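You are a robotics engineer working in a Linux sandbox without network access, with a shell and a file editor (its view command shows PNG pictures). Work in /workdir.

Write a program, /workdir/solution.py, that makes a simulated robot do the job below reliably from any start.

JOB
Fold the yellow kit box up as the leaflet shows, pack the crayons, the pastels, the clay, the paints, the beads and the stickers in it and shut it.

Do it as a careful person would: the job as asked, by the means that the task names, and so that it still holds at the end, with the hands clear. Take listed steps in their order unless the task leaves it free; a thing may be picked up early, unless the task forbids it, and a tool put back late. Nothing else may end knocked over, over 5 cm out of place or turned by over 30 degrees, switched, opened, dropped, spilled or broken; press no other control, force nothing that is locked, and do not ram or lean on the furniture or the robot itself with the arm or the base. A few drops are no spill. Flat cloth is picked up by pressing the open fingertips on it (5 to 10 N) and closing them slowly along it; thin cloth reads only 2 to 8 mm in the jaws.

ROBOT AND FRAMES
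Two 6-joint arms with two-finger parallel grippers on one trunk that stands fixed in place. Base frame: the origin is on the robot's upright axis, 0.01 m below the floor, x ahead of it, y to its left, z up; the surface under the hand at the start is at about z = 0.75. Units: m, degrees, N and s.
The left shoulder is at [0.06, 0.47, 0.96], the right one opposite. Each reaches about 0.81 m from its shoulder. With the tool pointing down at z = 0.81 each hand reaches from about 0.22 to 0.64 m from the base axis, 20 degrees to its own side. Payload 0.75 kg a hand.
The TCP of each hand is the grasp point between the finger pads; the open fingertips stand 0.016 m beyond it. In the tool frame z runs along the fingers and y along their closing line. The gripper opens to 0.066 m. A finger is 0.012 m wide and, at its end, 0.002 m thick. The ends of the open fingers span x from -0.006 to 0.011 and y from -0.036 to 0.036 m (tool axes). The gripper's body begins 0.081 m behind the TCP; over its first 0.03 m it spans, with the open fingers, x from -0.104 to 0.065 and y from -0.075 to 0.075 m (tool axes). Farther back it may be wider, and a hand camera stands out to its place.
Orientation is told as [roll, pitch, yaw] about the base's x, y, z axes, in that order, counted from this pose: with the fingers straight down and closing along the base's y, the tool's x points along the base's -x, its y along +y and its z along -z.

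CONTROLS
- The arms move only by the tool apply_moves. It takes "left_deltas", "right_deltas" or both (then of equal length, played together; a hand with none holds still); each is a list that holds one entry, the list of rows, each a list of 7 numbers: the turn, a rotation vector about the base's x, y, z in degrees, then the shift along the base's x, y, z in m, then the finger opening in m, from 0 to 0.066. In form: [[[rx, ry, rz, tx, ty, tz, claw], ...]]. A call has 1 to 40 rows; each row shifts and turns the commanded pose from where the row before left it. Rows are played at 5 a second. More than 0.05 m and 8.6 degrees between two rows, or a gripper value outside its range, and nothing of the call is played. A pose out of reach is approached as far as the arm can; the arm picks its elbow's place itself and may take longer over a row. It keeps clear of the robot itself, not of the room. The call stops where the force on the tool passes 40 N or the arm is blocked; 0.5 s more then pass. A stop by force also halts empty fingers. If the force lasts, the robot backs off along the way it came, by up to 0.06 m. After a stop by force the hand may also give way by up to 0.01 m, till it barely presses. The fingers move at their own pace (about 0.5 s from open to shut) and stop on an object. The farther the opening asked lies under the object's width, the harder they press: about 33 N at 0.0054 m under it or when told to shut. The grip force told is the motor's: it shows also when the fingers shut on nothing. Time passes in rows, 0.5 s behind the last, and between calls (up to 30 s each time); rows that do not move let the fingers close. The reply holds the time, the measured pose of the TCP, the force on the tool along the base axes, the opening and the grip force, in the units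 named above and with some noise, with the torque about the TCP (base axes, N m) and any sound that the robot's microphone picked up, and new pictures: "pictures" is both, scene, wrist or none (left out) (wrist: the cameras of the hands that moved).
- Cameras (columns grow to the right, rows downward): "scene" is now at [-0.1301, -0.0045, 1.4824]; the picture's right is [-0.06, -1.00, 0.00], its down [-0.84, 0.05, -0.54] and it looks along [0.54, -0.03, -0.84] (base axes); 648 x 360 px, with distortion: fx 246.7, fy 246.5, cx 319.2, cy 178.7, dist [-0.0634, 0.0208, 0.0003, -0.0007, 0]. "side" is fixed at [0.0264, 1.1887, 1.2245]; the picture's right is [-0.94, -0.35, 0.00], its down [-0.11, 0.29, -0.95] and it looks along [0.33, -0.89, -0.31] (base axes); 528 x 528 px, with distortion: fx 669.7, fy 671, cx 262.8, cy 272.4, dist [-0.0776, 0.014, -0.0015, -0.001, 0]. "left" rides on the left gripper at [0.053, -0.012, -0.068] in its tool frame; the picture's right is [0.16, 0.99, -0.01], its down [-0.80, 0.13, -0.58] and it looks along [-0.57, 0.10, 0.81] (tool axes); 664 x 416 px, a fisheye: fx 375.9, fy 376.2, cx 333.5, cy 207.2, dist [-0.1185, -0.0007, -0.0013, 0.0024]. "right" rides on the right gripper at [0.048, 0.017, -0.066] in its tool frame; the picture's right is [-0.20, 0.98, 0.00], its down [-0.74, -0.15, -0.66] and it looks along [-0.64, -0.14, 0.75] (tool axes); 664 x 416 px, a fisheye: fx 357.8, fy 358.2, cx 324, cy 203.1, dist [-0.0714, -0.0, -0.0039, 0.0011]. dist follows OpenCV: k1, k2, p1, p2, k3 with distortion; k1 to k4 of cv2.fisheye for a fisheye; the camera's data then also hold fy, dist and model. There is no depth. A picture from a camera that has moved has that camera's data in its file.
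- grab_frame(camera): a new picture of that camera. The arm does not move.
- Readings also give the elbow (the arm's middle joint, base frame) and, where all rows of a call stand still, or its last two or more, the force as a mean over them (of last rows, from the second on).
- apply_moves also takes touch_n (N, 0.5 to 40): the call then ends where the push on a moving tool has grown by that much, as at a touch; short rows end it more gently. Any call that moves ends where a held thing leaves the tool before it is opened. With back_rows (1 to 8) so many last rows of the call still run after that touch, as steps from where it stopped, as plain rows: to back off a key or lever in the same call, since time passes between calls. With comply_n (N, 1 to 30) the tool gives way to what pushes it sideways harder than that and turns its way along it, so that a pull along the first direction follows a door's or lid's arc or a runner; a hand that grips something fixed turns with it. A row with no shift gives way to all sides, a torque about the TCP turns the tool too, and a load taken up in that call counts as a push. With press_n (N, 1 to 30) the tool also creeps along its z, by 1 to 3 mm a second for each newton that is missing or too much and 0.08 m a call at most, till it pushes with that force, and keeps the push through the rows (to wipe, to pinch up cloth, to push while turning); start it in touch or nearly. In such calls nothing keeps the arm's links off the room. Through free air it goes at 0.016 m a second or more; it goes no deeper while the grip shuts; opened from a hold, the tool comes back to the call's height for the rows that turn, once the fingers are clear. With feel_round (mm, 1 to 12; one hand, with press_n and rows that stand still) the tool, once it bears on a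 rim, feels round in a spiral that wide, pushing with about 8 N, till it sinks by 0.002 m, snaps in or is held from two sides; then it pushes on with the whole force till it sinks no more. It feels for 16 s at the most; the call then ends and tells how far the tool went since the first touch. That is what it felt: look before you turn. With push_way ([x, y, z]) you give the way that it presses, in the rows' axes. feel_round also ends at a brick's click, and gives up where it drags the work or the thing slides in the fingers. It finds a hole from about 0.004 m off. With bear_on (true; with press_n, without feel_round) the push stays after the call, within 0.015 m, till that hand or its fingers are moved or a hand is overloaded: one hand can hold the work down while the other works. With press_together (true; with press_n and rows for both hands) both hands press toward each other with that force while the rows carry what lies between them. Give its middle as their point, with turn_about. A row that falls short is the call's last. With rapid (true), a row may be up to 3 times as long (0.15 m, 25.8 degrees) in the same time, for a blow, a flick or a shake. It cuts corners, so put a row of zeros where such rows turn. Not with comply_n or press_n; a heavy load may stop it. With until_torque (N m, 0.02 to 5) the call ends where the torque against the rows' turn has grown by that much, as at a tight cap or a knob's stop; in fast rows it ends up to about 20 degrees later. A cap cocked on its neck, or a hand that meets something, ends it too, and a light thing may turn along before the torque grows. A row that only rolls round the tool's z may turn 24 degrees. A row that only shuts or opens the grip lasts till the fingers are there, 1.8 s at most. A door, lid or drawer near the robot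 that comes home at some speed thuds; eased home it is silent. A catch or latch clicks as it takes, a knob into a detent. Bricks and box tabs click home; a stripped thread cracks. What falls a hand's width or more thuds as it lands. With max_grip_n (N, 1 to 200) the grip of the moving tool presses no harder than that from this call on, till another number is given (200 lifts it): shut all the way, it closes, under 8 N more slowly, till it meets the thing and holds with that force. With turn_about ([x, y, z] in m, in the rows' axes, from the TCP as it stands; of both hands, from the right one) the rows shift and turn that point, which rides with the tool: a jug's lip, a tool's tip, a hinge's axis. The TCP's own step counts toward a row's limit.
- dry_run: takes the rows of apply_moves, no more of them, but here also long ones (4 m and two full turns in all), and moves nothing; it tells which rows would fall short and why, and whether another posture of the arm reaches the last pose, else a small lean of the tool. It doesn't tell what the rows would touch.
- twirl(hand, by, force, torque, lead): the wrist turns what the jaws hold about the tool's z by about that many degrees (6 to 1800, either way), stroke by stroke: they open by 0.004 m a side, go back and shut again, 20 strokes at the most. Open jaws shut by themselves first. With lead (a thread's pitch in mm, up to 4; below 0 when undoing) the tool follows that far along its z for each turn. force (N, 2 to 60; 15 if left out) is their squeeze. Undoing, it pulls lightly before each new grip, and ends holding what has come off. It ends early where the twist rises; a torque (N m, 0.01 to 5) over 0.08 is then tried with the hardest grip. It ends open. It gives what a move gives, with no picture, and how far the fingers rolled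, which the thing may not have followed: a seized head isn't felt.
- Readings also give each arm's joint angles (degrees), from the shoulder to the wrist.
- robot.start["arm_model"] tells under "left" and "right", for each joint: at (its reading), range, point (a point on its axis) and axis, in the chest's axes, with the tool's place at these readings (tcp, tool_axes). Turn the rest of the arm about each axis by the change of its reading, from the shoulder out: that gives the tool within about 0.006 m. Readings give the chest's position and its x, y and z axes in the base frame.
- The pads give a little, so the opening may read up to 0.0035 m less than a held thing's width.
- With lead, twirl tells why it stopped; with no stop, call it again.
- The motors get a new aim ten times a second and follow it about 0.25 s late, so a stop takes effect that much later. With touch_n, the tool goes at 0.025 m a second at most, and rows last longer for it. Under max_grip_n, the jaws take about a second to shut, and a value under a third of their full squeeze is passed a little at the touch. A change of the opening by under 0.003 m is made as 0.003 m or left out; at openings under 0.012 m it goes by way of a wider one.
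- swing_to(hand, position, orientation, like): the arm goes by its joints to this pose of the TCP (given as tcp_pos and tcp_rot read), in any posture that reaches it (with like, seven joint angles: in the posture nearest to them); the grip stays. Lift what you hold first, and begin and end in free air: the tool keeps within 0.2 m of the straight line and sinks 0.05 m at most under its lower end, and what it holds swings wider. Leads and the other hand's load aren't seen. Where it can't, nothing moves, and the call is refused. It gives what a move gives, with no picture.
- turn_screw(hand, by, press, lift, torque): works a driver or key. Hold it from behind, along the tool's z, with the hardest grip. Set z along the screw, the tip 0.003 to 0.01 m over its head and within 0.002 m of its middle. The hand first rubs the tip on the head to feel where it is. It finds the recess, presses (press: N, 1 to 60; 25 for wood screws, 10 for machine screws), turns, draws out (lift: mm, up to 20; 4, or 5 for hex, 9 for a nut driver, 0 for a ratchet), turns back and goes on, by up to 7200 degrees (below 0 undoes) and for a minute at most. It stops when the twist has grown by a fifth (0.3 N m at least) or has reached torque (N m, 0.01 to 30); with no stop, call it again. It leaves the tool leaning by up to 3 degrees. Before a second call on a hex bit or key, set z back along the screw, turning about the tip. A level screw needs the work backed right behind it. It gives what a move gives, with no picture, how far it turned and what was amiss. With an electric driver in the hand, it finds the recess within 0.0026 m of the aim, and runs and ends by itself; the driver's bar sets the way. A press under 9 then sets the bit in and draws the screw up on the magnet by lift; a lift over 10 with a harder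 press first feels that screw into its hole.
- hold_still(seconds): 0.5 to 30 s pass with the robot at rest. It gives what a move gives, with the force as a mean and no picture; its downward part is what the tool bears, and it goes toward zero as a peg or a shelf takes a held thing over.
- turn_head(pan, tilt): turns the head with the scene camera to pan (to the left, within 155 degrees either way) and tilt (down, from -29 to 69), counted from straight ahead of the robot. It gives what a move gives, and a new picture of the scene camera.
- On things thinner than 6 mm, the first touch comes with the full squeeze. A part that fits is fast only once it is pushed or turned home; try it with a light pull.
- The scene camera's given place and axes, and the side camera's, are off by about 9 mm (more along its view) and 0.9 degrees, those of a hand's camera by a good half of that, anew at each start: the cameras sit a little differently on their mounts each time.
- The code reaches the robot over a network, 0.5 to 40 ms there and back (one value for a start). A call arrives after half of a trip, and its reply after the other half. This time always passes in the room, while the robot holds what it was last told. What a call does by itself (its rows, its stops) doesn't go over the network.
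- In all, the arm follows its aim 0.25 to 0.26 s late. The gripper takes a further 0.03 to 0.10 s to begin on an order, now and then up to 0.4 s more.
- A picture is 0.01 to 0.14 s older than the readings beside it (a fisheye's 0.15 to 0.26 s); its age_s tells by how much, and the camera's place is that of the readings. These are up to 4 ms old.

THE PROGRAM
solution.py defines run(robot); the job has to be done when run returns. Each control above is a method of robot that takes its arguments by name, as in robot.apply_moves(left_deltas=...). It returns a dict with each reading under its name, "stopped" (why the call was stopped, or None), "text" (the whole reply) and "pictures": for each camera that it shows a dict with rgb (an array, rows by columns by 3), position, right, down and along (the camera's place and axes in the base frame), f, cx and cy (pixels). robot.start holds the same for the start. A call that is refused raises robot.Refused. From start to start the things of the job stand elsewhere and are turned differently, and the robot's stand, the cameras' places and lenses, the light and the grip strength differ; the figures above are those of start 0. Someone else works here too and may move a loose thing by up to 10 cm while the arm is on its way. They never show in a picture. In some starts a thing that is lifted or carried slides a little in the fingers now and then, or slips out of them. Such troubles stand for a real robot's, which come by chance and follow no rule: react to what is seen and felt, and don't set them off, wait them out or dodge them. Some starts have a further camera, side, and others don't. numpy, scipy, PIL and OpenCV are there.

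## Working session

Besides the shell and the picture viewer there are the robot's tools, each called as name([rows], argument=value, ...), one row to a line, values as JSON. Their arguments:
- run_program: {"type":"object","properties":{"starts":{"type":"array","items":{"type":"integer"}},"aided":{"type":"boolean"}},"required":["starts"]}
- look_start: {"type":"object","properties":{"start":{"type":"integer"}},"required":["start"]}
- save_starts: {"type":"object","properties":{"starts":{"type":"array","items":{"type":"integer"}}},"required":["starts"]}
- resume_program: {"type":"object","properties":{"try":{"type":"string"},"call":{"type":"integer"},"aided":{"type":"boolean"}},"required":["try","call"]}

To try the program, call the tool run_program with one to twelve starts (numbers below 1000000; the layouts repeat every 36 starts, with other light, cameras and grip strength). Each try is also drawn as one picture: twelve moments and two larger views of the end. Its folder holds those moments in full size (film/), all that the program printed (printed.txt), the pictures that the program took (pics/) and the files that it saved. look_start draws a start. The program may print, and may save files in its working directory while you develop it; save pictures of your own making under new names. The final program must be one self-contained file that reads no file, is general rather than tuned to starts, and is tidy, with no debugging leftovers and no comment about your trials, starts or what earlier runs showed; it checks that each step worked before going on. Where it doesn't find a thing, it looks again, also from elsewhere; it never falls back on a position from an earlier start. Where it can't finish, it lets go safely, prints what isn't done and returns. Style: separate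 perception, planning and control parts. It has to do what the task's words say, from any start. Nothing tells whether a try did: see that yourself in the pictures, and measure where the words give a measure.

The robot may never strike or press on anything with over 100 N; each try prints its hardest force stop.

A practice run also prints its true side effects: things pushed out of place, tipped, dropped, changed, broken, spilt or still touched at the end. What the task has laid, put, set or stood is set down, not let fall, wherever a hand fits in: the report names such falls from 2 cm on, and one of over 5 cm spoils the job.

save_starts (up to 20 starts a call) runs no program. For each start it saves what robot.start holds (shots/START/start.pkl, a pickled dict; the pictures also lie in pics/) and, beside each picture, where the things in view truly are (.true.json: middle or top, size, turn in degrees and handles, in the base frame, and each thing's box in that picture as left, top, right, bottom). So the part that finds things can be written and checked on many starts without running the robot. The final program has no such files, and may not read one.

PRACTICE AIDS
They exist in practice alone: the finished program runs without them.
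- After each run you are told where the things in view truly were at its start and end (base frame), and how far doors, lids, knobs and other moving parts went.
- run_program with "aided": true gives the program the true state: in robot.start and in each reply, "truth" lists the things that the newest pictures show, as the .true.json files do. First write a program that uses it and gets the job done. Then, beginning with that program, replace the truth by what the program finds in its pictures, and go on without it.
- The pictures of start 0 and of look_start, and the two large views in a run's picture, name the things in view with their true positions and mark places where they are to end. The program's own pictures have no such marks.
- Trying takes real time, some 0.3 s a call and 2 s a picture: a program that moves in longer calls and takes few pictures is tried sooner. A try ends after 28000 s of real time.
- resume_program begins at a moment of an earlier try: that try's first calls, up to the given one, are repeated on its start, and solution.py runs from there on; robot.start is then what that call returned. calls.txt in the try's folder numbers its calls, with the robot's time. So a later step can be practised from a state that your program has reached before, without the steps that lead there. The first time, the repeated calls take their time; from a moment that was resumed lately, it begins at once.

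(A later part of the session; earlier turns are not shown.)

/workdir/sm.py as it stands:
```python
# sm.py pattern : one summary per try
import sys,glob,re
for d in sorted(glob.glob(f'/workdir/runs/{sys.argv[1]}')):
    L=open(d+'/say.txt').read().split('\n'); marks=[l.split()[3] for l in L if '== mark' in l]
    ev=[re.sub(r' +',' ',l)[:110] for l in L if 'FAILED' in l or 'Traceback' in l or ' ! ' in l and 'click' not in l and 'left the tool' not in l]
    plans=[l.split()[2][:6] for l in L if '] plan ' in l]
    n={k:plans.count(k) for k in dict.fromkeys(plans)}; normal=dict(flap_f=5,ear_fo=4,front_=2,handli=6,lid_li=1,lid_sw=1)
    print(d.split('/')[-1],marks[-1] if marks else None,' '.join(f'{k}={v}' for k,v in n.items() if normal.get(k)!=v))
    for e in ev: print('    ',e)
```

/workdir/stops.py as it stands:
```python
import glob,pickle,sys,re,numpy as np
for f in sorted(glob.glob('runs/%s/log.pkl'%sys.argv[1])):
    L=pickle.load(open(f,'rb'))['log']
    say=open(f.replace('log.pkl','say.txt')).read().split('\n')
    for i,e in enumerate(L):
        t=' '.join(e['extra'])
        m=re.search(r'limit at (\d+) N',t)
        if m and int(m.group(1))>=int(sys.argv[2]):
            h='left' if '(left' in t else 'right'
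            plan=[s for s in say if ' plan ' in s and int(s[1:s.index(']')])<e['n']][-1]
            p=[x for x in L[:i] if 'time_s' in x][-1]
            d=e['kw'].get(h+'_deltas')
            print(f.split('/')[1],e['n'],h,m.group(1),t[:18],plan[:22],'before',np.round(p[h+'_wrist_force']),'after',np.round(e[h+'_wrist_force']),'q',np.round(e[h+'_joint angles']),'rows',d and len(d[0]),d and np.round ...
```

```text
truly, at the start (base frame, m): yellow kit box middle [0.361, -0.043, 0.739], turned 153.0 degrees; crayons middle [0.273, 0.444, 0.746], turned 61.0 degrees; yellow kit box inside top [0.36, -0.044, 0.74], turned 153.0 degrees; pastels middle [0.626, -0.38, 0.747], turned -55.0 degrees; clay middle [0.513, 0.419, 0.749], turned 107.0 degrees; paints middle [0.651, -0.173, 0.746], turned -61.0 degrees; beads middle [0.41, -0.449, 0.748], turned -64.0 degrees; stickers middle [0.272, 0.293, 0.745], turned 165.0 degrees; yellow kit box back wall middle [0.307, -0.146, 0.739], turned to -0.0 degrees (shut 90.0, open 0.0); yellow kit box right front ear middle [0.306, 0.118, 0.739], turned to -0.0 degrees (shut 90.0, open 0.0); yellow kit box left back ear middle [0.415, -0.201, 0.739], turned to 0.0 degrees (shut 90.0, open 0.0); yellow kit box inner wall middle [0.44, 0.111, 0.739], turned to -0.0 degrees (shut 90.0, open 0.0); yellow kit box wall top middle [0.427, 0.087, 0.739], turned to -0.0 degrees (shut 90.0, open 0.0); yellow kit box left side middle [0.469, -0.098, 0.739], turned to 0.0 degrees (shut 90.0, open 0.0); yellow kit box front wall middle [0.414, 0.061, 0.739], turned to -0.0 degrees (shut 90.0, open 0.0); yellow kit box right back ear middle [0.199, -0.09, 0.739], turned to 0.0 degrees (shut 90.0, open 0.0)
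truly, at the end (base frame, m): yellow kit box middle [0.361, -0.036, 0.739], turned -162.0 degrees; crayons middle [0.4, 0.005, 0.749], turned 108.0 degrees; yellow kit box inside top [0.362, -0.038, 0.74], turned -162.0 degrees; pastels middle [0.324, -0.089, 0.75], turned -72.0 degrees; clay middle [0.346, -0.006, 0.752], turned 109.0 degrees; paints middle [0.298, -0.02, 0.749], turned -69.0 degrees; beads middle [0.429, -0.066, 0.751], turned 109.0 degrees; stickers middle [0.379, -0.083, 0.748], turned -72.0 degrees; yellow kit box lid middle [0.363, -0.042, 0.785], turned to 93.9 degrees (shut 90.0, open 0.0); yellow kit box wall top middle [0.334, 0.048, 0.789], turned to 81.9 degrees (shut 90.0, open 0.0); yellow kit box right back ear middle [0.323, -0.141, 0.764], turned to 90.5 degrees (shut 90.0, open 0.0); yellow kit box left lid wing middle [0.446, -0.013, 0.766], turned to 101.4 degrees (shut 90.0, open 0.0); yellow kit box inner wall middle [0.335, 0.045, 0.765], turned to 97.2 degrees (shut 90.0, open 0.0); yellow kit box left side middle [0.453, -0.006, 0.764], turned to 89.6 degrees (shut 90.0, open 0.0); yellow kit box lid flap middle [0.337, 0.041, 0.762], turned to 86.0 degrees (shut 90.0, open 0.0); yellow kit box front wall middle [0.333, 0.052, 0.764], turned to 89.5 degrees (shut 90.0, open 0.0)
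truly, parts that move: yellow kit box back wall turns from 90 (shut) to 0 (open) degrees: -0 at the start, -0.6 to 90.5 on the way, 88.2 at the end; yellow kit box right front ear turns from 90 (shut) to 0 (open) degrees: -0 at the start, -48.6 to 137.4 on the way, 89.6 at the end; yellow kit box left back ear turns from 90 (shut) to 0 (open) degrees: 0 at the start, -28.1 to 152.6 on the way, 90.4 at the end; yellow kit box inner wall turns from 90 (shut) to 0 (open) degrees: -0 at the start, -0 to 103.5 on the way, 97.2 at the end; yellow kit box wall top turns from 90 (shut) to 0 (open) degrees: -0 at the start, -0 to 97.6 on the way, 81.9 at the end; yellow kit box left side turns from 90 (shut) to 0 (open) degrees: 0 at the start, 0 to 146.9 on the way, 89.6 at the end; yellow kit box front wall turns from 90 (shut) to 0 (open) degrees: -0 at the start, -0 to 91.6 on the way, 89.5 at the end; yellow kit box right back ear turns from 90 (shut) to 0 (open) degrees: 0 at the start, -50.3 to 157.2 on the way, 90.5 at the end

start 167: the program ran to its end; ended at 1752 s after 764 calls; force stops 1, the hardest at 54 N; side effects: none; picture: runs/079_start167/film.png
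truly, at the start (base frame, m): yellow kit box middle [0.419, 0.139, 0.739], turned 164.0 degrees; crayons middle [0.436, -0.259, 0.746], turned 166.0 degrees; yellow kit box inside top [0.419, 0.137, 0.74], turned 164.0 degrees; pastels middle [0.542, 0.428, 0.747], turned -105.0 degrees; clay middle [0.52, -0.439, 0.749], turned 30.0 degrees; paints middle [0.63, 0.257, 0.746], turned -80.0 degrees; beads middle [0.599, -0.269, 0.747], turned -12.0 degrees; stickers middle [0.271, 0.351, 0.746], turned -136.0 degrees; yellow kit box lid middle [0.358, -0.081, 0.739], turned to 0.0 degrees (shut 90.0, open 0.0); yellow kit box lid flap middle [0.329, -0.184, 0.739], turned to 0.0 degrees (shut 90.0, open 0.0); yellow kit box right lid wing middle [0.25, -0.054, 0.739], turned to 0.0 degrees (shut 90.0, open 0.0); yellow kit box back wall middle [0.388, 0.026, 0.739], turned to -0.0 degrees (shut 90.0, open 0.0); yellow kit box right side middle [0.302, 0.172, 0.739], turned to 0.0 degrees (shut 90.0, open 0.0); yellow kit box left lid wing middle [0.464, -0.114, 0.739], turned to 0.0 degrees (shut 90.0, open 0.0); yellow kit box front wall middle [0.451, 0.251, 0.739], turned to -0.0 degrees (shut 90.0, open 0.0); yellow kit box right front ear middle [0.334, 0.285, 0.739], turned to -0.0 degrees (shut 90.0, open 0.0)
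truly, at the end (base frame, m): yellow kit box middle [0.405, -0.002, 0.739], turned -170.0 degrees; crayons middle [0.448, 0.028, 0.749], turned 100.0 degrees; yellow kit box inside top [0.405, -0.004, 0.74], turned -170.0 degrees; pastels middle [0.361, -0.049, 0.75], turned -79.0 degrees; clay middle [0.391, 0.024, 0.752], turned 100.0 degrees; paints middle [0.342, 0.023, 0.749], turned 101.0 degrees; beads middle [0.473, -0.049, 0.75], turned -85.0 degrees; stickers middle [0.419, -0.051, 0.749], turned -79.0 degrees; yellow kit box lid middle [0.406, -0.009, 0.785], turned to 94.5 degrees (shut 90.0, open 0.0); yellow kit box wall top middle [0.39, 0.085, 0.789], turned to 79.9 degrees (shut 90.0, open 0.0); yellow kit box left lid wing middle [0.494, 0.01, 0.766], turned to 96.8 degrees (shut 90.0, open 0.0); yellow kit box right back ear middle [0.353, -0.101, 0.764], turned to 89.8 degrees (shut 90.0, open 0.0); yellow kit box left side middle [0.5, 0.015, 0.764], turned to 89.6 degrees (shut 90.0, open 0.0); yellow kit box inner wall middle [0.39, 0.081, 0.765], turned to 99.2 degrees (shut 90.0, open 0.0); yellow kit box left front ear middle [0.456, 0.097, 0.764], turned to 89.6 degrees (shut 90.0, open 0.0); yellow kit box lid flap middle [0.391, 0.077, 0.762], turned to 85.3 degrees (shut 90.0, open 0.0)
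truly, parts that move: yellow kit box lid turns from 90 (shut) to 0 (open) degrees: 0 at the start, -1.6 to 94.5 on the way, 94.5 at the end; yellow kit box lid flap turns from 90 (shut) to 0 (open) degrees: 0 at the start, 0 to 110.2 on the way, 85.3 at the end; yellow kit box right lid wing turns from 90 (shut) to 0 (open) degrees: 0 at the start, 0 to 172 on the way, 101.2 at the end; yellow kit box back wall turns from 90 (shut) to 0 (open) degrees: -0 at the start, -0.2 to 90.5 on the way, 87.7 at the end; yellow kit box right side turns from 90 (shut) to 0 (open) degrees: 0 at the start, 0 to 152.4 on the way, 88.8 at the end; yellow kit box left lid wing turns from 90 (shut) to 0 (open) degrees: 0 at the start, 0 to 172 on the way, 96.8 at the end; yellow kit box front wall turns from 90 (shut) to 0 (open) degrees: -0 at the start, -0 to 92.3 on the way, 89.5 at the end; yellow kit box right front ear turns from 90 (shut) to 0 (open) degrees: -0 at the start, -50.6 to 138.1 on the way, 89.6 at the end

start 168: the program ran to its end; ended at 1520 s after 716 calls; force stops 2, the hardest at 40 N; side effects: none; picture: runs/079_start168/film.png
truly, at the start (base frame, m): yellow kit box middle [0.428, 0.062, 0.739], turned 136.0 degrees; crayons middle [0.34, -0.35, 0.746], turned -103.0 degrees; yellow kit box inside top [0.427, 0.06, 0.741], turned 136.0 degrees; pastels middle [0.562, -0.487, 0.747], turned 20.0 degrees; clay middle [0.345, 0.297, 0.749], turned -20.0 degrees; paints middle [0.494, -0.18, 0.747], turned -150.0 degrees; beads middle [0.559, 0.342, 0.748], turned -66.0 degrees; stickers middle [0.465, 0.313, 0.746], turned -123.0 degrees; yellow kit box left lid wing middle [0.348, -0.183, 0.739], turned to 0.0 degrees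 (shut 90.0, open 0.0); yellow kit box lid middle [0.27, -0.103, 0.739], turned to -0.0 degrees (shut 90.0, open 0.0); yellow kit box left back ear middle [0.435, -0.106, 0.739], turned to 0.0 degrees (shut 90.0, open 0.0); yellow kit box back wall middle [0.347, -0.023, 0.739], turned to -0.0 degrees (shut 90.0, open 0.0); yellow kit box right side middle [0.34, 0.146, 0.739], turned to 0.0 degrees (shut 90.0, open 0.0); yellow kit box lid flap middle [0.196, -0.18, 0.739], turned to 0.0 degrees (shut 90.0, open 0.0); yellow kit box right back ear middle [0.26, 0.062, 0.739], turned to 0.0 degrees (shut 90.0, open 0.0); yellow kit box right front ear middle [0.421, 0.231, 0.739], turned to -0.0 degrees (shut 90.0, open 0.0)
truly, at the end (base frame, m): yellow kit box middle [0.365, -0.006, 0.739], turned -175.0 degrees; crayons middle [0.409, 0.027, 0.749], turned -87.0 degrees; yellow kit box inside top [0.366, -0.007, 0.741], turned -175.0 degrees; pastels middle [0.316, -0.055, 0.75], turned 96.0 degrees; clay middle [0.357, 0.027, 0.752], turned -83.0 degrees; paints middle [0.307, 0.023, 0.75], turned -84.0 degrees; beads middle [0.423, -0.048, 0.751], turned -85.0 degrees; stickers middle [0.372, -0.057, 0.749], turned 96.0 degrees; yellow kit box right lid wing middle [0.275, -0.018, 0.766], turned to 93.7 degrees (shut 90.0, open 0.0); yellow kit box right side middle [0.269, -0.014, 0.764], turned to 89.6 degrees (shut 90.0, open 0.0); yellow kit box right front ear middle [0.29, 0.076, 0.765], turned to 89.6 degrees (shut 90.0, open 0.0); yellow kit box lid middle [0.366, -0.013, 0.786], turned to 94.5 degrees (shut 90.0, open 0.0); yellow kit box wall top middle [0.357, 0.083, 0.79], turned to 81.5 degrees (shut 90.0, open 0.0); yellow kit box right back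 ear middle [0.305, -0.1, 0.764], turned to 89.7 degrees (shut 90.0, open 0.0); yellow kit box back wall middle [0.374, -0.098, 0.764], turned to 87.6 degrees (shut 90.0, open 0.0); yellow kit box inner wall middle [0.358, 0.079, 0.766], turned to 97.6 degrees (shut 90.0, open 0.0)
truly, parts that move: yellow kit box left lid wing turns from 90 (shut) to 0 (open) degrees: 0 at the start, 0 to 172 on the way, 92.4 at the end; yellow kit box lid turns from 90 (shut) to 0 (open) degrees: -0 at the start, -2 to 94.5 on the way, 94.5 at the end; yellow kit box left back ear turns from 90 (shut) to 0 (open) degrees: 0 at the start, -24.8 to 144.2 on the way, 89.6 at the end; yellow kit box back wall turns from 90 (shut) to 0 (open) degrees: -0 at the start, -0.1 to 90.5 on the way, 87.6 at the end; yellow kit box right side turns from 90 (shut) to 0 (open) degrees: 0 at the start, 0 to 149.4 on the way, 89.6 at the end; yellow kit box lid flap turns from 90 (shut) to 0 (open) degrees: 0 at the start, 0 to 104 on the way, 85.3 at the end; yellow kit box right back ear turns from 90 (shut) to 0 (open) degrees: 0 at the start, -39.3 to 146.9 on the way, 89.7 at the end; yellow kit box right front ear turns from 90 (shut) to 0 (open) degrees: -0 at the start, -39.3 to 138.7 on the way, 89.6 at the end

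start 170: the program ran to its end; ended at 1581 s after 695 calls; force stops 0; side effects: none; picture: runs/079_start170/film.png
truly, at the start (base frame, m): yellow kit box middle [0.411, -0.036, 0.733], turned 161.0 degrees; crayons middle [0.619, 0.227, 0.74], turned 59.0 degrees; yellow kit box inside top [0.41, -0.037, 0.735], turned 161.0 degrees; pastels middle [0.379, 0.246, 0.741], turned -120.0 degrees; clay middle [0.298, -0.476, 0.743], turned 98.0 degrees; paints middle [0.502, 0.336, 0.741], turned -23.0 degrees; beads middle [0.476, -0.544, 0.742], turned 1.0 degrees; stickers middle [0.463, -0.439, 0.739], turned -7.0 degrees; yellow kit box right front ear middle [0.334, 0.114, 0.733], turned to -0.0 degrees (shut 90.0, open 0.0); yellow kit box right side middle [0.296, 0.003, 0.733], turned to 0.0 degrees (shut 90.0, open 0.0); yellow kit box front wall middle [0.448, 0.075, 0.733], turned to -0.0 degrees (shut 90.0, open 0.0); yellow kit box wall top middle [0.458, 0.102, 0.733], turned to -0.0 degrees (shut 90.0, open 0.0); yellow kit box lid middle [0.338, -0.252, 0.733], turned to 0.0 degrees (shut 90.0, open 0.0); yellow kit box inner wall middle [0.466, 0.128, 0.733], turned to 0.0 degrees (shut 90.0, open 0.0); yellow kit box back wall middle [0.373, -0.146, 0.733], turned to -0.0 degrees (shut 90.0, open 0.0); yellow kit box left lid wing middle [0.442, -0.291, 0.733], turned to 0.0 degrees (shut 90.0, open 0.0)
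truly, at the end (base frame, m): yellow kit box middle [0.394, -0.013, 0.733], turned 178.0 degrees; crayons middle [0.441, 0.013, 0.743], turned -91.0 degrees; yellow kit box inside top [0.394, -0.015, 0.735], turned 178.0 degrees; pastels middle [0.339, -0.049, 0.744], turned -91.0 degrees; clay middle [0.385, 0.015, 0.746], turned 88.0 degrees; paints middle [0.337, 0.027, 0.744], turned -92.0 degrees; beads middle [0.445, -0.073, 0.745], turned 88.0 degrees; stickers middle [0.391, -0.069, 0.742], turned 86.0 degrees; yellow kit box lid middle [0.393, -0.02, 0.781], turned to 94.0 degrees (shut 90.0, open 0.0); yellow kit box back wall middle [0.39, -0.106, 0.759], turned to 87.7 degrees (shut 90.0, open 0.0); yellow kit box wall top middle [0.397, 0.075, 0.784], turned to 82.0 degrees (shut 90.0, open 0.0); yellow kit box left back ear middle [0.459, -0.104, 0.759], turned to 89.7 degrees (shut 90.0, open 0.0); yellow kit box right lid wing middle [0.305, -0.014, 0.762], turned to 101.4 degrees (shut 90.0, open 0.0); yellow kit box right side middle [0.297, -0.01, 0.759], turned to 89.5 degrees (shut 90.0, open 0.0); yellow kit box right back ear middle [0.322, -0.099, 0.759], turned to 89.7 degrees (shut 90.0, open 0.0); yellow kit box right front ear middle [0.329, 0.077, 0.759], turned to 89.6 degrees (shut 90.0, open 0.0)
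truly, parts that move: yellow kit box right front ear turns from 90 (shut) to 0 (open) degrees: -0 at the start, -36.2 to 134.7 on the way, 89.6 at the end; yellow kit box right side turns from 90 (shut) to 0 (open) degrees: 0 at the start, 0 to 148.7 on the way, 89.5 at the end; yellow kit box front wall turns from 90 (shut) to 0 (open) degrees: -0 at the start, -0 to 91.4 on the way, 89.5 at the end; yellow kit box wall top turns from 90 (shut) to 0 (open) degrees: -0 at the start, -0 to 97.3 on the way, 82 at the end; yellow kit box lid turns from 90 (shut) to 0 (open) degrees: 0 at the start, -1.9 to 94 on the way, 94 at the end; yellow kit box inner wall turns from 90 (shut) to 0 (open) degrees: 0 at the start, 0 to 109.1 on the way, 97.1 at the end; yellow kit box back wall turns from 90 (shut) to 0 (open) degrees: -0 at the start, -0.4 to 90.5 on the way, 87.7 at the end; yellow kit box left lid wing turns from 90 (shut) to 0 (open) degrees: 0 at the start, 0 to 172 on the way, 101.4 at the end

start 176: the program ran to its end; ended at 1567 s after 693 calls; force stops 0; side effects: none; picture: runs/079_start176/film.png
truly, at the start (base frame, m): yellow kit box middle [0.478, 0.03, 0.732], turned 177.0 degrees; crayons middle [0.35, 0.398, 0.74], turned 39.0 degrees; yellow kit box inside top [0.478, 0.028, 0.734], turned 177.0 degrees; pastels middle [0.494, -0.466, 0.74], turned 153.0 degrees; clay middle [0.713, 0.405, 0.741], turned 106.0 degrees; paints middle [0.497, -0.379, 0.74], turned -147.0 degrees; beads middle [0.528, 0.394, 0.741], turned -86.0 degrees; stickers middle [0.371, -0.44, 0.739], turned 82.0 degrees; yellow kit box right front ear middle [0.363, 0.154, 0.732], turned to -0.0 degrees (shut 90.0, open 0.0); yellow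 kit box inner wall middle [0.488, 0.203, 0.732], turned to 0.0 degrees (shut 90.0, open 0.0); yellow kit box wall top middle [0.486, 0.175, 0.732], turned to -0.0 degrees (shut 90.0, open 0.0); yellow kit box front wall middle [0.485, 0.146, 0.732], turned to -0.0 degrees (shut 90.0, open 0.0); yellow kit box right side middle [0.356, 0.037, 0.732], turned to 0.0 degrees (shut 90.0, open 0.0); yellow kit box right lid wing middle [0.353, -0.195, 0.732], turned to 0.0 degrees (shut 90.0, open 0.0); yellow kit box right back ear middle [0.35, -0.079, 0.732], turned to 0.0 degrees (shut 90.0, open 0.0); yellow kit box left front ear middle [0.606, 0.14, 0.732], turned to -0.0 degrees (shut 90.0, open 0.0)
truly, at the end (base frame, m): yellow kit box middle [0.376, 0.034, 0.732], turned -169.0 degrees; crayons middle [0.418, 0.072, 0.743], turned 102.0 degrees; yellow kit box inside top [0.377, 0.032, 0.734], turned -169.0 degrees; pastels middle [0.333, -0.021, 0.743], turned -79.0 degrees; clay middle [0.365, 0.064, 0.744], turned -78.0 degrees; paints middle [0.317, 0.055, 0.743], turned 102.0 degrees; beads middle [0.439, -0.006, 0.744], turned -79.0 degrees; stickers middle [0.387, -0.022, 0.742], turned 103.0 degrees; yellow kit box lid middle [0.378, 0.027, 0.782], turned to 92.9 degrees (shut 90.0, open 0.0); yellow kit box wall top middle [0.359, 0.12, 0.783], turned to 81.8 degrees (shut 90.0, open 0.0); yellow kit box right back ear middle [0.326, -0.066, 0.758], turned to 89.5 degrees (shut 90.0, open 0.0); yellow kit box back wall middle [0.394, -0.057, 0.758], turned to 87.6 degrees (shut 90.0, open 0.0); yellow kit box right lid wing middle [0.291, 0.013, 0.763], turned to 101.2 degrees (shut 90.0, open 0.0); yellow kit box right side middle [0.281, 0.015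, 0.758], turned to 89.3 degrees (shut 90.0, open 0.0); yellow kit box lid flap middle [0.361, 0.112, 0.76], turned to 86.8 degrees (shut 90.0, open 0.0); yellow kit box right front ear middle [0.293, 0.107, 0.758], turned to 89.6 degrees (shut 90.0, open 0.0)
truly, parts that move: yellow kit box right front ear turns from 90 (shut) to 0 (open) degrees: -0 at the start, -18.1 to 139.7 on the way, 89.6 at the end; yellow kit box inner wall turns from 90 (shut) to 0 (open) degrees: 0 at the start, 0 to 109.7 on the way, 97.3 at the end; yellow kit box wall top turns from 90 (shut) to 0 (open) degrees: -0 at the start, -0 to 98.3 on the way, 81.8 at the end; yellow kit box front wall turns from 90 (shut) to 0 (open) degrees: -0 at the start, -0 to 92.1 on the way, 89.5 at the end; yellow kit box right side turns from 90 (shut) to 0 (open) degrees: 0 at the start, 0 to 142.7 on the way, 89.3 at the end; yellow kit box right lid wing turns from 90 (shut) to 0 (open) degrees: 0 at the start, 0 to 172 on the way, 101.2 at the end; yellow kit box right back ear turns from 90 (shut) to 0 (open) degrees: 0 at the start, -18.1 to 154 on the way, 89.5 at the end; yellow kit box left front ear turns from 90 (shut) to 0 (open) degrees: -0 at the start, -27.9 to 138 on the way, 89.6 at the end

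start 177: the program ran to its end; ended at 1624 s after 697 calls; force stops 0; side effects: none; picture: runs/079_start177/film.png
truly, at the start (base frame, m): yellow kit box middle [0.425, 0.105, 0.734], turned -168.0 degrees; crayons middle [0.626, -0.291, 0.742], turned 29.0 degrees; yellow kit box inside top [0.425, 0.103, 0.735], turned -168.0 degrees; pastels middle [0.542, 0.412, 0.741], turned 121.0 degrees; clay middle [0.422, 0.35, 0.743], turned -2.0 degrees; paints middle [0.32, -0.247, 0.742], turned 39.0 degrees; beads middle [0.521, -0.44, 0.743], turned -11.0 degrees; stickers middle [0.24, 0.451, 0.74], turned 21.0 degrees; yellow kit box right lid wing middle [0.362, -0.145, 0.734], turned to 0.0 degrees (shut 90.0, open 0.0); yellow kit box right back ear middle [0.329, -0.034, 0.734], turned to 0.0 degrees (shut 90.0, open 0.0); yellow kit box right front ear middle [0.282, 0.195, 0.734], turned to -0.0 degrees (shut 90.0, open 0.0); yellow kit box lid middle [0.471, -0.119, 0.734], turned to 0.0 degrees (shut 90.0, open 0.0); yellow kit box right side middle [0.306, 0.08, 0.734], turned to 0.0 degrees (shut 90.0, open 0.0); yellow kit box front wall middle [0.401, 0.219, 0.734], turned to -0.0 degrees (shut 90.0, open 0.0); yellow kit box wall top middle [0.396, 0.247, 0.734], turned to -0.0 degrees (shut 90.0, open 0.0); yellow kit box back wall middle [0.448, -0.01, 0.734], turned to -0.0 degrees (shut 90.0, open 0.0)
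truly, at the end (base frame, m): yellow kit box middle [0.345, -0.059, 0.734], turned -155.0 degrees; crayons middle [0.38, -0.019, 0.745], turned 116.0 degrees; yellow kit box inside top [0.346, -0.06, 0.735], turned -155.0 degrees; pastels middle [0.312, -0.117, 0.744], turned 116.0 degrees; clay middle [0.331, -0.031, 0.746], turned -64.0 degrees; paints middle [0.281, -0.05, 0.745], turned -65.0 degrees; beads middle [0.418, -0.088, 0.746], turned 114.0 degrees; stickers middle [0.367, -0.102, 0.743], turned 114.0 degrees; yellow kit box lid middle [0.348, -0.065, 0.78], turned to 94.3 degrees (shut 90.0, open 0.0); yellow kit box wall top middle [0.308, 0.021, 0.784], turned to 80.6 degrees (shut 90.0, open 0.0); yellow kit box left lid wing middle [0.427, -0.025, 0.761], turned to 101.1 degrees (shut 90.0, open 0.0); yellow kit box right back ear middle [0.32, -0.168, 0.759], turned to 90.0 degrees (shut 90.0, open 0.0); yellow kit box left side middle [0.433, -0.018, 0.759], turned to 89.6 degrees (shut 90.0, open 0.0); yellow kit box inner wall middle [0.309, 0.018, 0.76], turned to 98.5 degrees (shut 90.0, open 0.0); yellow kit box lid flap middle [0.311, 0.014, 0.756], turned to 85.5 degrees (shut 90.0, open 0.0); yellow kit box right lid wing middle [0.267, -0.1, 0.761], turned to 101.3 degrees (shut 90.0, open 0.0)
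truly, parts that move: yellow kit box right lid wing turns from 90 (shut) to 0 (open) degrees: 0 at the start, 0 to 172 on the way, 101.3 at the end; yellow kit box right back ear turns from 90 (shut) to 0 (open) degrees: 0 at the start, -28.1 to 157.1 on the way, 90 at the end; yellow kit box right front ear turns from 90 (shut) to 0 (open) degrees: -0 at the start, -28.2 to 137.5 on the way, 89.6 at the end; yellow kit box lid turns from 90 (shut) to 0 (open) degrees: 0 at the start, -2 to 94.3 on the way, 94.3 at the end; yellow kit box right side turns from 90 (shut) to 0 (open) degrees: 0 at the start, 0 to 146.9 on the way, 88.9 at the end; yellow kit box front wall turns from 90 (shut) to 0 (open) degrees: -0 at the start, -0 to 91.6 on the way, 89.5 at the end; yellow kit box wall top turns from 90 (shut) to 0 (open) degrees: -0 at the start, -0 to 96.7 on the way, 80.6 at the end; yellow kit box back wall turns from 90 (shut) to 0 (open) degrees: -0 at the start, -0.6 to 90.5 on the way, 87.9 at the end

start 179: the program ran to its end; ended at 1624 s after 721 calls; force stops 1, the hardest at 40 N; side effects: none; picture: runs/079_start179/film.png
truly, at the start (base frame, m): yellow kit box middle [0.468, 0.047, 0.738], turned -175.0 degrees; crayons middle [0.38, 0.32, 0.746], turned 152.0 degrees; yellow kit box inside top [0.468, 0.045, 0.74], turned -175.0 degrees; pastels middle [0.608, -0.472, 0.747], turned -134.0 degrees; clay middle [0.695, 0.432, 0.747], turned 60.0 degrees; paints middle [0.653, 0.275, 0.746], turned 170.0 degrees; beads middle [0.317, -0.298, 0.747], turned 27.0 degrees; stickers middle [0.444, -0.42, 0.745], turned -94.0 degrees; yellow kit box right front ear middle [0.337, 0.153, 0.738], turned to -0.0 degrees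 (shut 90.0, open 0.0); yellow kit box right side middle [0.347, 0.036, 0.738], turned to 0.0 degrees (shut 90.0, open 0.0); yellow kit box front wall middle [0.458, 0.163, 0.738], turned to -0.0 degrees (shut 90.0, open 0.0); yellow kit box wall top middle [0.455, 0.191, 0.738], turned to -0.0 degrees (shut 90.0, open 0.0); yellow kit box inner wall middle [0.453, 0.219, 0.738], turned to 0.0 degrees (shut 90.0, open 0.0); yellow kit box right back ear middle [0.357, -0.08, 0.738], turned to 0.0 degrees (shut 90.0, open 0.0); yellow kit box right lid wing middle [0.377, -0.194, 0.738], turned to 0.0 degrees (shut 90.0, open 0.0); yellow kit box back wall middle [0.478, -0.069, 0.738], turned to -0.0 degrees (shut 90.0, open 0.0)
truly, at the end (base frame, m): yellow kit box middle [0.368, 0.053, 0.738], turned 177.0 degrees; crayons middle [0.417, 0.079, 0.749], turned 86.0 degrees; yellow kit box inside top [0.368, 0.051, 0.74], turned 177.0 degrees; pastels middle [0.313, 0.009, 0.75], turned 86.0 degrees; clay middle [0.366, 0.086, 0.75], turned 90.0 degrees; paints middle [0.315, 0.092, 0.749], turned -91.0 degrees; beads middle [0.42, -0.003, 0.75], turned 87.0 degrees; stickers middle [0.367, 0.001, 0.748], turned -94.0 degrees; yellow kit box lid middle [0.368, 0.046, 0.788], turned to 92.7 degrees (shut 90.0, open 0.0); yellow kit box right back ear middle [0.294, -0.032, 0.763], turned to 89.6 degrees (shut 90.0, open 0.0); yellow kit box right lid wing middle [0.28, 0.054, 0.768], turned to 101.3 degrees (shut 90.0, open 0.0); yellow kit box wall top middle [0.373, 0.141, 0.789], turned to 83.7 degrees (shut 90.0, open 0.0); yellow kit box right side middle [0.271, 0.058, 0.763], turned to 89.3 degrees (shut 90.0, open 0.0); yellow kit box lid flap middle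 [0.372, 0.133, 0.766], turned to 87.0 degrees (shut 90.0, open 0.0); yellow kit box right front ear middle [0.305, 0.145, 0.763], turned to 89.6 degrees (shut 90.0, open 0.0); yellow kit box back wall middle [0.363, -0.04, 0.763], turned to 87.6 degrees (shut 90.0, open 0.0)
truly, parts that move: yellow kit box right front ear turns from 90 (shut) to 0 (open) degrees: -0 at the start, -36.7 to 143.5 on the way, 89.6 at the end; yellow kit box right side turns from 90 (shut) to 0 (open) degrees: 0 at the start, 0 to 148.8 on the way, 89.3 at the end; yellow kit box front wall turns from 90 (shut) to 0 (open) degrees: -0 at the start, -0 to 91.2 on the way, 89.5 at the end; yellow kit box wall top turns from 90 (shut) to 0 (open) degrees: -0 at the start, -0 to 96.8 on the way, 83.7 at the end; yellow kit box inner wall turns from 90 (shut) to 0 (open) degrees: 0 at the start, 0 to 99.2 on the way, 95.5 at the end; yellow kit box right back ear turns from 90 (shut) to 0 (open) degrees: 0 at the start, -36.6 to 159.4 on the way, 89.6 at the end; yellow kit box right lid wing turns from 90 (shut) to 0 (open) degrees: 0 at the start, 0 to 172 on the way, 101.3 at the end; yellow kit box back wall turns from 90 (shut) to 0 (open) degrees: -0 at the start, -0.4 to 90.5 on the way, 87.6 at the end

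start 145: the program ran to its end; ended at 1457 s after 666 calls; force stops 0; side effects: none; picture: runs/079_start145/film.png
truly, at the start (base frame, m): yellow kit box middle [0.439, 0.0, 0.75], turned -169.0 degrees; crayons middle [0.402, 0.405, 0.757], turned -76.0 degrees; yellow kit box inside top [0.44, -0.002, 0.752], turned -169.0 degrees; pastels middle [0.587, 0.298, 0.758], turned -150.0 degrees; clay middle [0.334, -0.355, 0.76], turned 172.0 degrees; paints middle [0.335, 0.305, 0.758], turned -150.0 degrees; beads middle [0.621, -0.319, 0.759], turned -76.0 degrees; stickers middle [0.584, -0.494, 0.756], turned -10.0 degrees; yellow kit box right lid wing middle [0.374, -0.249, 0.75], turned to 0.0 degrees (shut 90.0, open 0.0); yellow kit box right back ear middle [0.342, -0.137, 0.75], turned to 0.0 degrees (shut 90.0, open 0.0); yellow kit box lid middle [0.483, -0.224, 0.75], turned to 0.0 degrees (shut 90.0, open 0.0); yellow kit box back wall middle [0.462, -0.115, 0.75], turned to -0.0 degrees (shut 90.0, open 0.0); yellow kit box right front ear middle [0.298, 0.092, 0.75], turned to -0.0 degrees (shut 90.0, open 0.0); yellow kit box inner wall middle [0.407, 0.17, 0.75], turned to 0.0 degrees (shut 90.0, open 0.0); yellow kit box wall top middle [0.412, 0.142, 0.75], turned to -0.0 degrees (shut 90.0, open 0.0); yellow kit box right side middle [0.32, -0.023, 0.75], turned to 0.0 degrees (shut 90.0, open 0.0)
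truly, at the end (base frame, m): yellow kit box middle [0.37, 0.053, 0.75], turned 174.0 degrees; crayons middle [0.422, 0.073, 0.76], turned 85.0 degrees; yellow kit box inside top [0.37, 0.051, 0.752], turned 174.0 degrees; pastels middle [0.313, 0.015, 0.761], turned 84.0 degrees; clay middle [0.369, 0.083, 0.763], turned 87.0 degrees; paints middle [0.321, 0.094, 0.761], turned 86.0 degrees; beads middle [0.418, -0.009, 0.762], turned -97.0 degrees; stickers middle [0.365, -0.009, 0.759], turned 85.0 degrees; yellow kit box right back ear middle [0.293, -0.028, 0.775], turned to 89.6 degrees (shut 90.0, open 0.0); yellow kit box right front ear middle [0.311, 0.148, 0.775], turned to 89.6 degrees (shut 90.0, open 0.0); yellow kit box back wall middle [0.361, -0.039, 0.775], turned to 87.6 degrees (shut 90.0, open 0.0); yellow kit box lid middle [0.369, 0.046, 0.798], turned to 94.0 degrees (shut 90.0, open 0.0); yellow kit box wall top middle [0.379, 0.141, 0.801], turned to 84.6 degrees (shut 90.0, open 0.0); yellow kit box right side middle [0.274, 0.062, 0.775], turned to 89.5 degrees (shut 90.0, open 0.0); yellow kit box right lid wing middle [0.281, 0.057, 0.778], turned to 99.3 degrees (shut 90.0, open 0.0); yellow kit box left back ear middle [0.43, -0.042, 0.775], turned to 89.6 degrees (shut 90.0, open 0.0)
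truly, parts that move: yellow kit box right lid wing turns from 90 (shut) to 0 (open) degrees: 0 at the start, 0 to 169.1 on the way, 99.3 at the end; yellow kit box right back ear turns from 90 (shut) to 0 (open) degrees: 0 at the start, -31.1 to 159.1 on the way, 89.6 at the end; yellow kit box lid turns from 90 (shut) to 0 (open) degrees: 0 at the start, -0.4 to 94 on the way, 94 at the end; yellow kit box back wall turns from 90 (shut) to 0 (open) degrees: -0 at the start, -0.6 to 90.5 on the way, 87.6 at the end; yellow kit box right front ear turns from 90 (shut) to 0 (open) degrees: -0 at the start, -31.2 to 143.7 on the way, 89.6 at the end; yellow kit box inner wall turns from 90 (shut) to 0 (open) degrees: 0 at the start, 0 to 108.8 on the way, 94.6 at the end; yellow kit box wall top turns from 90 (shut) to 0 (open) degrees: -0 at the start, -0 to 98.6 on the way, 84.6 at the end; yellow kit box right side turns from 90 (shut) to 0 (open) degrees: 0 at the start, 0 to 147.5 on the way, 89.5 at the end

start 148: the program ran to its end; ended at 1593 s after 707 calls; force stops 1, the hardest at 40 N; side effects: none; picture: runs/079_start148/film.png
truly, at the start (base frame, m): yellow kit box middle [0.296, -0.051, 0.735], turned -151.0 degrees; crayons middle [0.324, 0.395, 0.742], turned 34.0 degrees; yellow kit box inside top [0.297, -0.052, 0.736], turned -151.0 degrees; pastels middle [0.637, -0.304, 0.743], turned -82.0 degrees; clay middle [0.279, 0.207, 0.743], turned -84.0 degrees; paints middle [0.25, -0.437, 0.742], turned 141.0 degrees; beads middle [0.424, 0.338, 0.744], turned -88.0 degrees; stickers middle [0.317, -0.549, 0.742], turned -4.0 degrees; yellow kit box left front ear middle [0.345, 0.111, 0.735], turned to -0.0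 degrees (shut 90.0, open 0.0); yellow kit box left side middle [0.402, 0.008, 0.735], turned to 0.0 degrees (shut 90.0, open 0.0); yellow kit box front wall middle [0.239, 0.051, 0.735], turned to -0.0 degrees (shut 90.0, open 0.0); yellow kit box wall top middle [0.225, 0.076, 0.735], turned to -0.0 degrees (shut 90.0, open 0.0); yellow kit box inner wall middle [0.212, 0.1, 0.735], turned to 0.0 degrees (shut 90.0, open 0.0); yellow kit box lid middle [0.407, -0.25, 0.735], turned to 0.0 degrees (shut 90.0, open 0.0); yellow kit box left back ear middle [0.458, -0.094, 0.735], turned to 0.0 degrees (shut 90.0, open 0.0); kit box leaflet middle [0.68, 0.033, 0.866], turned -81.0 degrees
truly, at the end (base frame, m): yellow kit box middle [0.352, -0.014, 0.735], turned -159.0 degrees; crayons middle [0.387, 0.028, 0.745], turned -68.0 degrees; yellow kit box inside top [0.353, -0.016, 0.736], turned -159.0 degrees; pastels middle [0.32, -0.075, 0.746], turned 112.0 degrees; clay middle [0.336, 0.016, 0.746], turned -65.0 degrees; paints middle [0.289, -0.003, 0.745], turned 112.0 degrees; beads middle [0.426, -0.042, 0.747], turned 110.0 degrees; stickers middle [0.373, -0.059, 0.745], turned 111.0 degrees; yellow kit box lid middle [0.355, -0.021, 0.783], turned to 93.7 degrees (shut 90.0, open 0.0); yellow kit box right back ear middle [0.32, -0.122, 0.76], turned to 89.6 degrees (shut 90.0, open 0.0); yellow kit box right lid wing middle [0.272, -0.05, 0.764], turned to 101.3 degrees (shut 90.0, open 0.0); yellow kit box wall top middle [0.32, 0.068, 0.785], turned to 84.8 degrees (shut 90.0, open 0.0); yellow kit box right side middle [0.262, -0.049, 0.76], turned to 89.5 degrees (shut 90.0, open 0.0); yellow kit box back wall middle [0.386, -0.101, 0.76], turned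 to 87.6 degrees (shut 90.0, open 0.0); yellow kit box lid flap middle [0.323, 0.06, 0.76], turned to 86.1 degrees (shut 90.0, open 0.0); yellow kit box inner wall middle [0.321, 0.065, 0.761], turned to 94.3 degrees (shut 90.0, open 0.0)
truly, parts that move: yellow kit box left front ear turns from 90 (shut) to 0 (open) degrees: -0 at the start, -28 to 139.1 on the way, 89.6 at the end; yellow kit box left side turns from 90 (shut) to 0 (open) degrees: 0 at the start, 0 to 146.9 on the way, 89 at the end; yellow kit box front wall turns from 90 (shut) to 0 (open) degrees: -0 at the start, -0 to 90.1 on the way, 89.4 at the end; yellow kit box wall top turns from 90 (shut) to 0 (open) degrees: -0 at the start, -0 to 99.9 on the way, 84.8 at the end; yellow kit box inner wall turns from 90 (shut) to 0 (open) degrees: 0 at the start, 0 to 109 on the way, 94.3 at the end; yellow kit box lid turns from 90 (shut) to 0 (open) degrees: 0 at the start, -1.9 to 93.7 on the way, 93.7 at the end; yellow kit box left back ear turns from 90 (shut) to 0 (open) degrees: 0 at the start, -28 to 150.8 on the way, 89.6 at the end; yellow kit box lid flap turns from 90 (shut) to 0 (open) degrees: 0 at the start, 0 to 104.5 on the way, 86.1 at the end
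```

```bash
cd /workdir; cp -r src src_bak_079; python3 sm.py '079*' | cut -c1-130; python3 stops.py '079*' 30 | cut -c1-220
```

```text
079_start145 l draggi=4
079_start146 l draggi=4 raking=1
079_start148 l flap_f=6 draggi=5 raking=1
     [109] ! stopped in row 11 (right hand): FORCE at 40 N (the readings are from a
     [109] FAILED stopped in row 11 (right hand): the force on the tool passed its limit at 40 N (
079_start155 l flap_f=6 draggi=6
079_start161 l front_=3 draggi=4
     [210] FAILED the tabs do not click home
079_start164 l draggi=9 raking=2
079_start167 l flap_f=6 draggi=8 front_=3
     [204] ! stopped in row 9 (left hand): FORCE at 54 N (the readings are from aft
     [204] FAILED stopped in row 9 (left hand): the force on the tool passed its limit at 54 N (th
079_start168 l flap_f=7 draggi=5
     [100] ! stopped in row 12 (left hand): FORCE at 40 N (the readings are from af
     [100] FAILED stopped in row 12 (left hand): the force on the tool passed its limit at 40 N (t
     [356] ! stopped in row 6 (right hand): FORCE at 40 N (the readings are from af
     [356] FAILED stopped in row 6 (right hand): the force on the tool passed its limit at 40 N (t
079_start170 l draggi=6 raking=1
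079_start176 l draggi=6 raking=1
079_start177 l draggi=7
079_start179 l draggi=6 ear_fo=5 raking=2
     [130] ! stopped in row 2 (right hand): FORCE at 40 N (the readings are from af
     [130] FAILED stopped in row 2 (right hand): the force on the tool passed its limit at 40 N (t
079_start148 109 right 40 stopped in row 11  [83] plan flap_fold r  before [-14.  -8.   2.] after [ 3.  2. -6.] q [ 38.  28.   0. 120.  62.  32.  34.] rows 12 [ 9.  7. 11.]
079_start167 204 left 54 stopped in row 9 ( [195] plan front_loc l before [-2.  7. 18.] after [2. 0. 1.] q [ 28.  32.   0.  97.  41.  53. -22.] rows 14 [ 3.  2. 12.]
079_start168 100 left 40 stopped in row 12  [72] plan flap_fold l  before [-14.   9.   3.] after [ 2. -0.  2.] q [34. 38.  0. 94. 53. 46. 41.] rows 12 [6. 5. 6.]
079_start168 356 right 40 stopped in row 6 ( [332] plan flap_fold r before [-7. -7. 13.] after [ 2.  2. -1.] q [ 34.  28.   0. 120.  39.  34.  38.] rows 12 [8. 7. 4.]
079_start179 130 right 40 stopped in row 2 ( [125] plan ear_foldi l before [2. 2. 3.] after [-1. -2.  1.] q [40. 42.  0. 88. -2. 36.  0.] rows 2 [ 6.  5. 15.]
```

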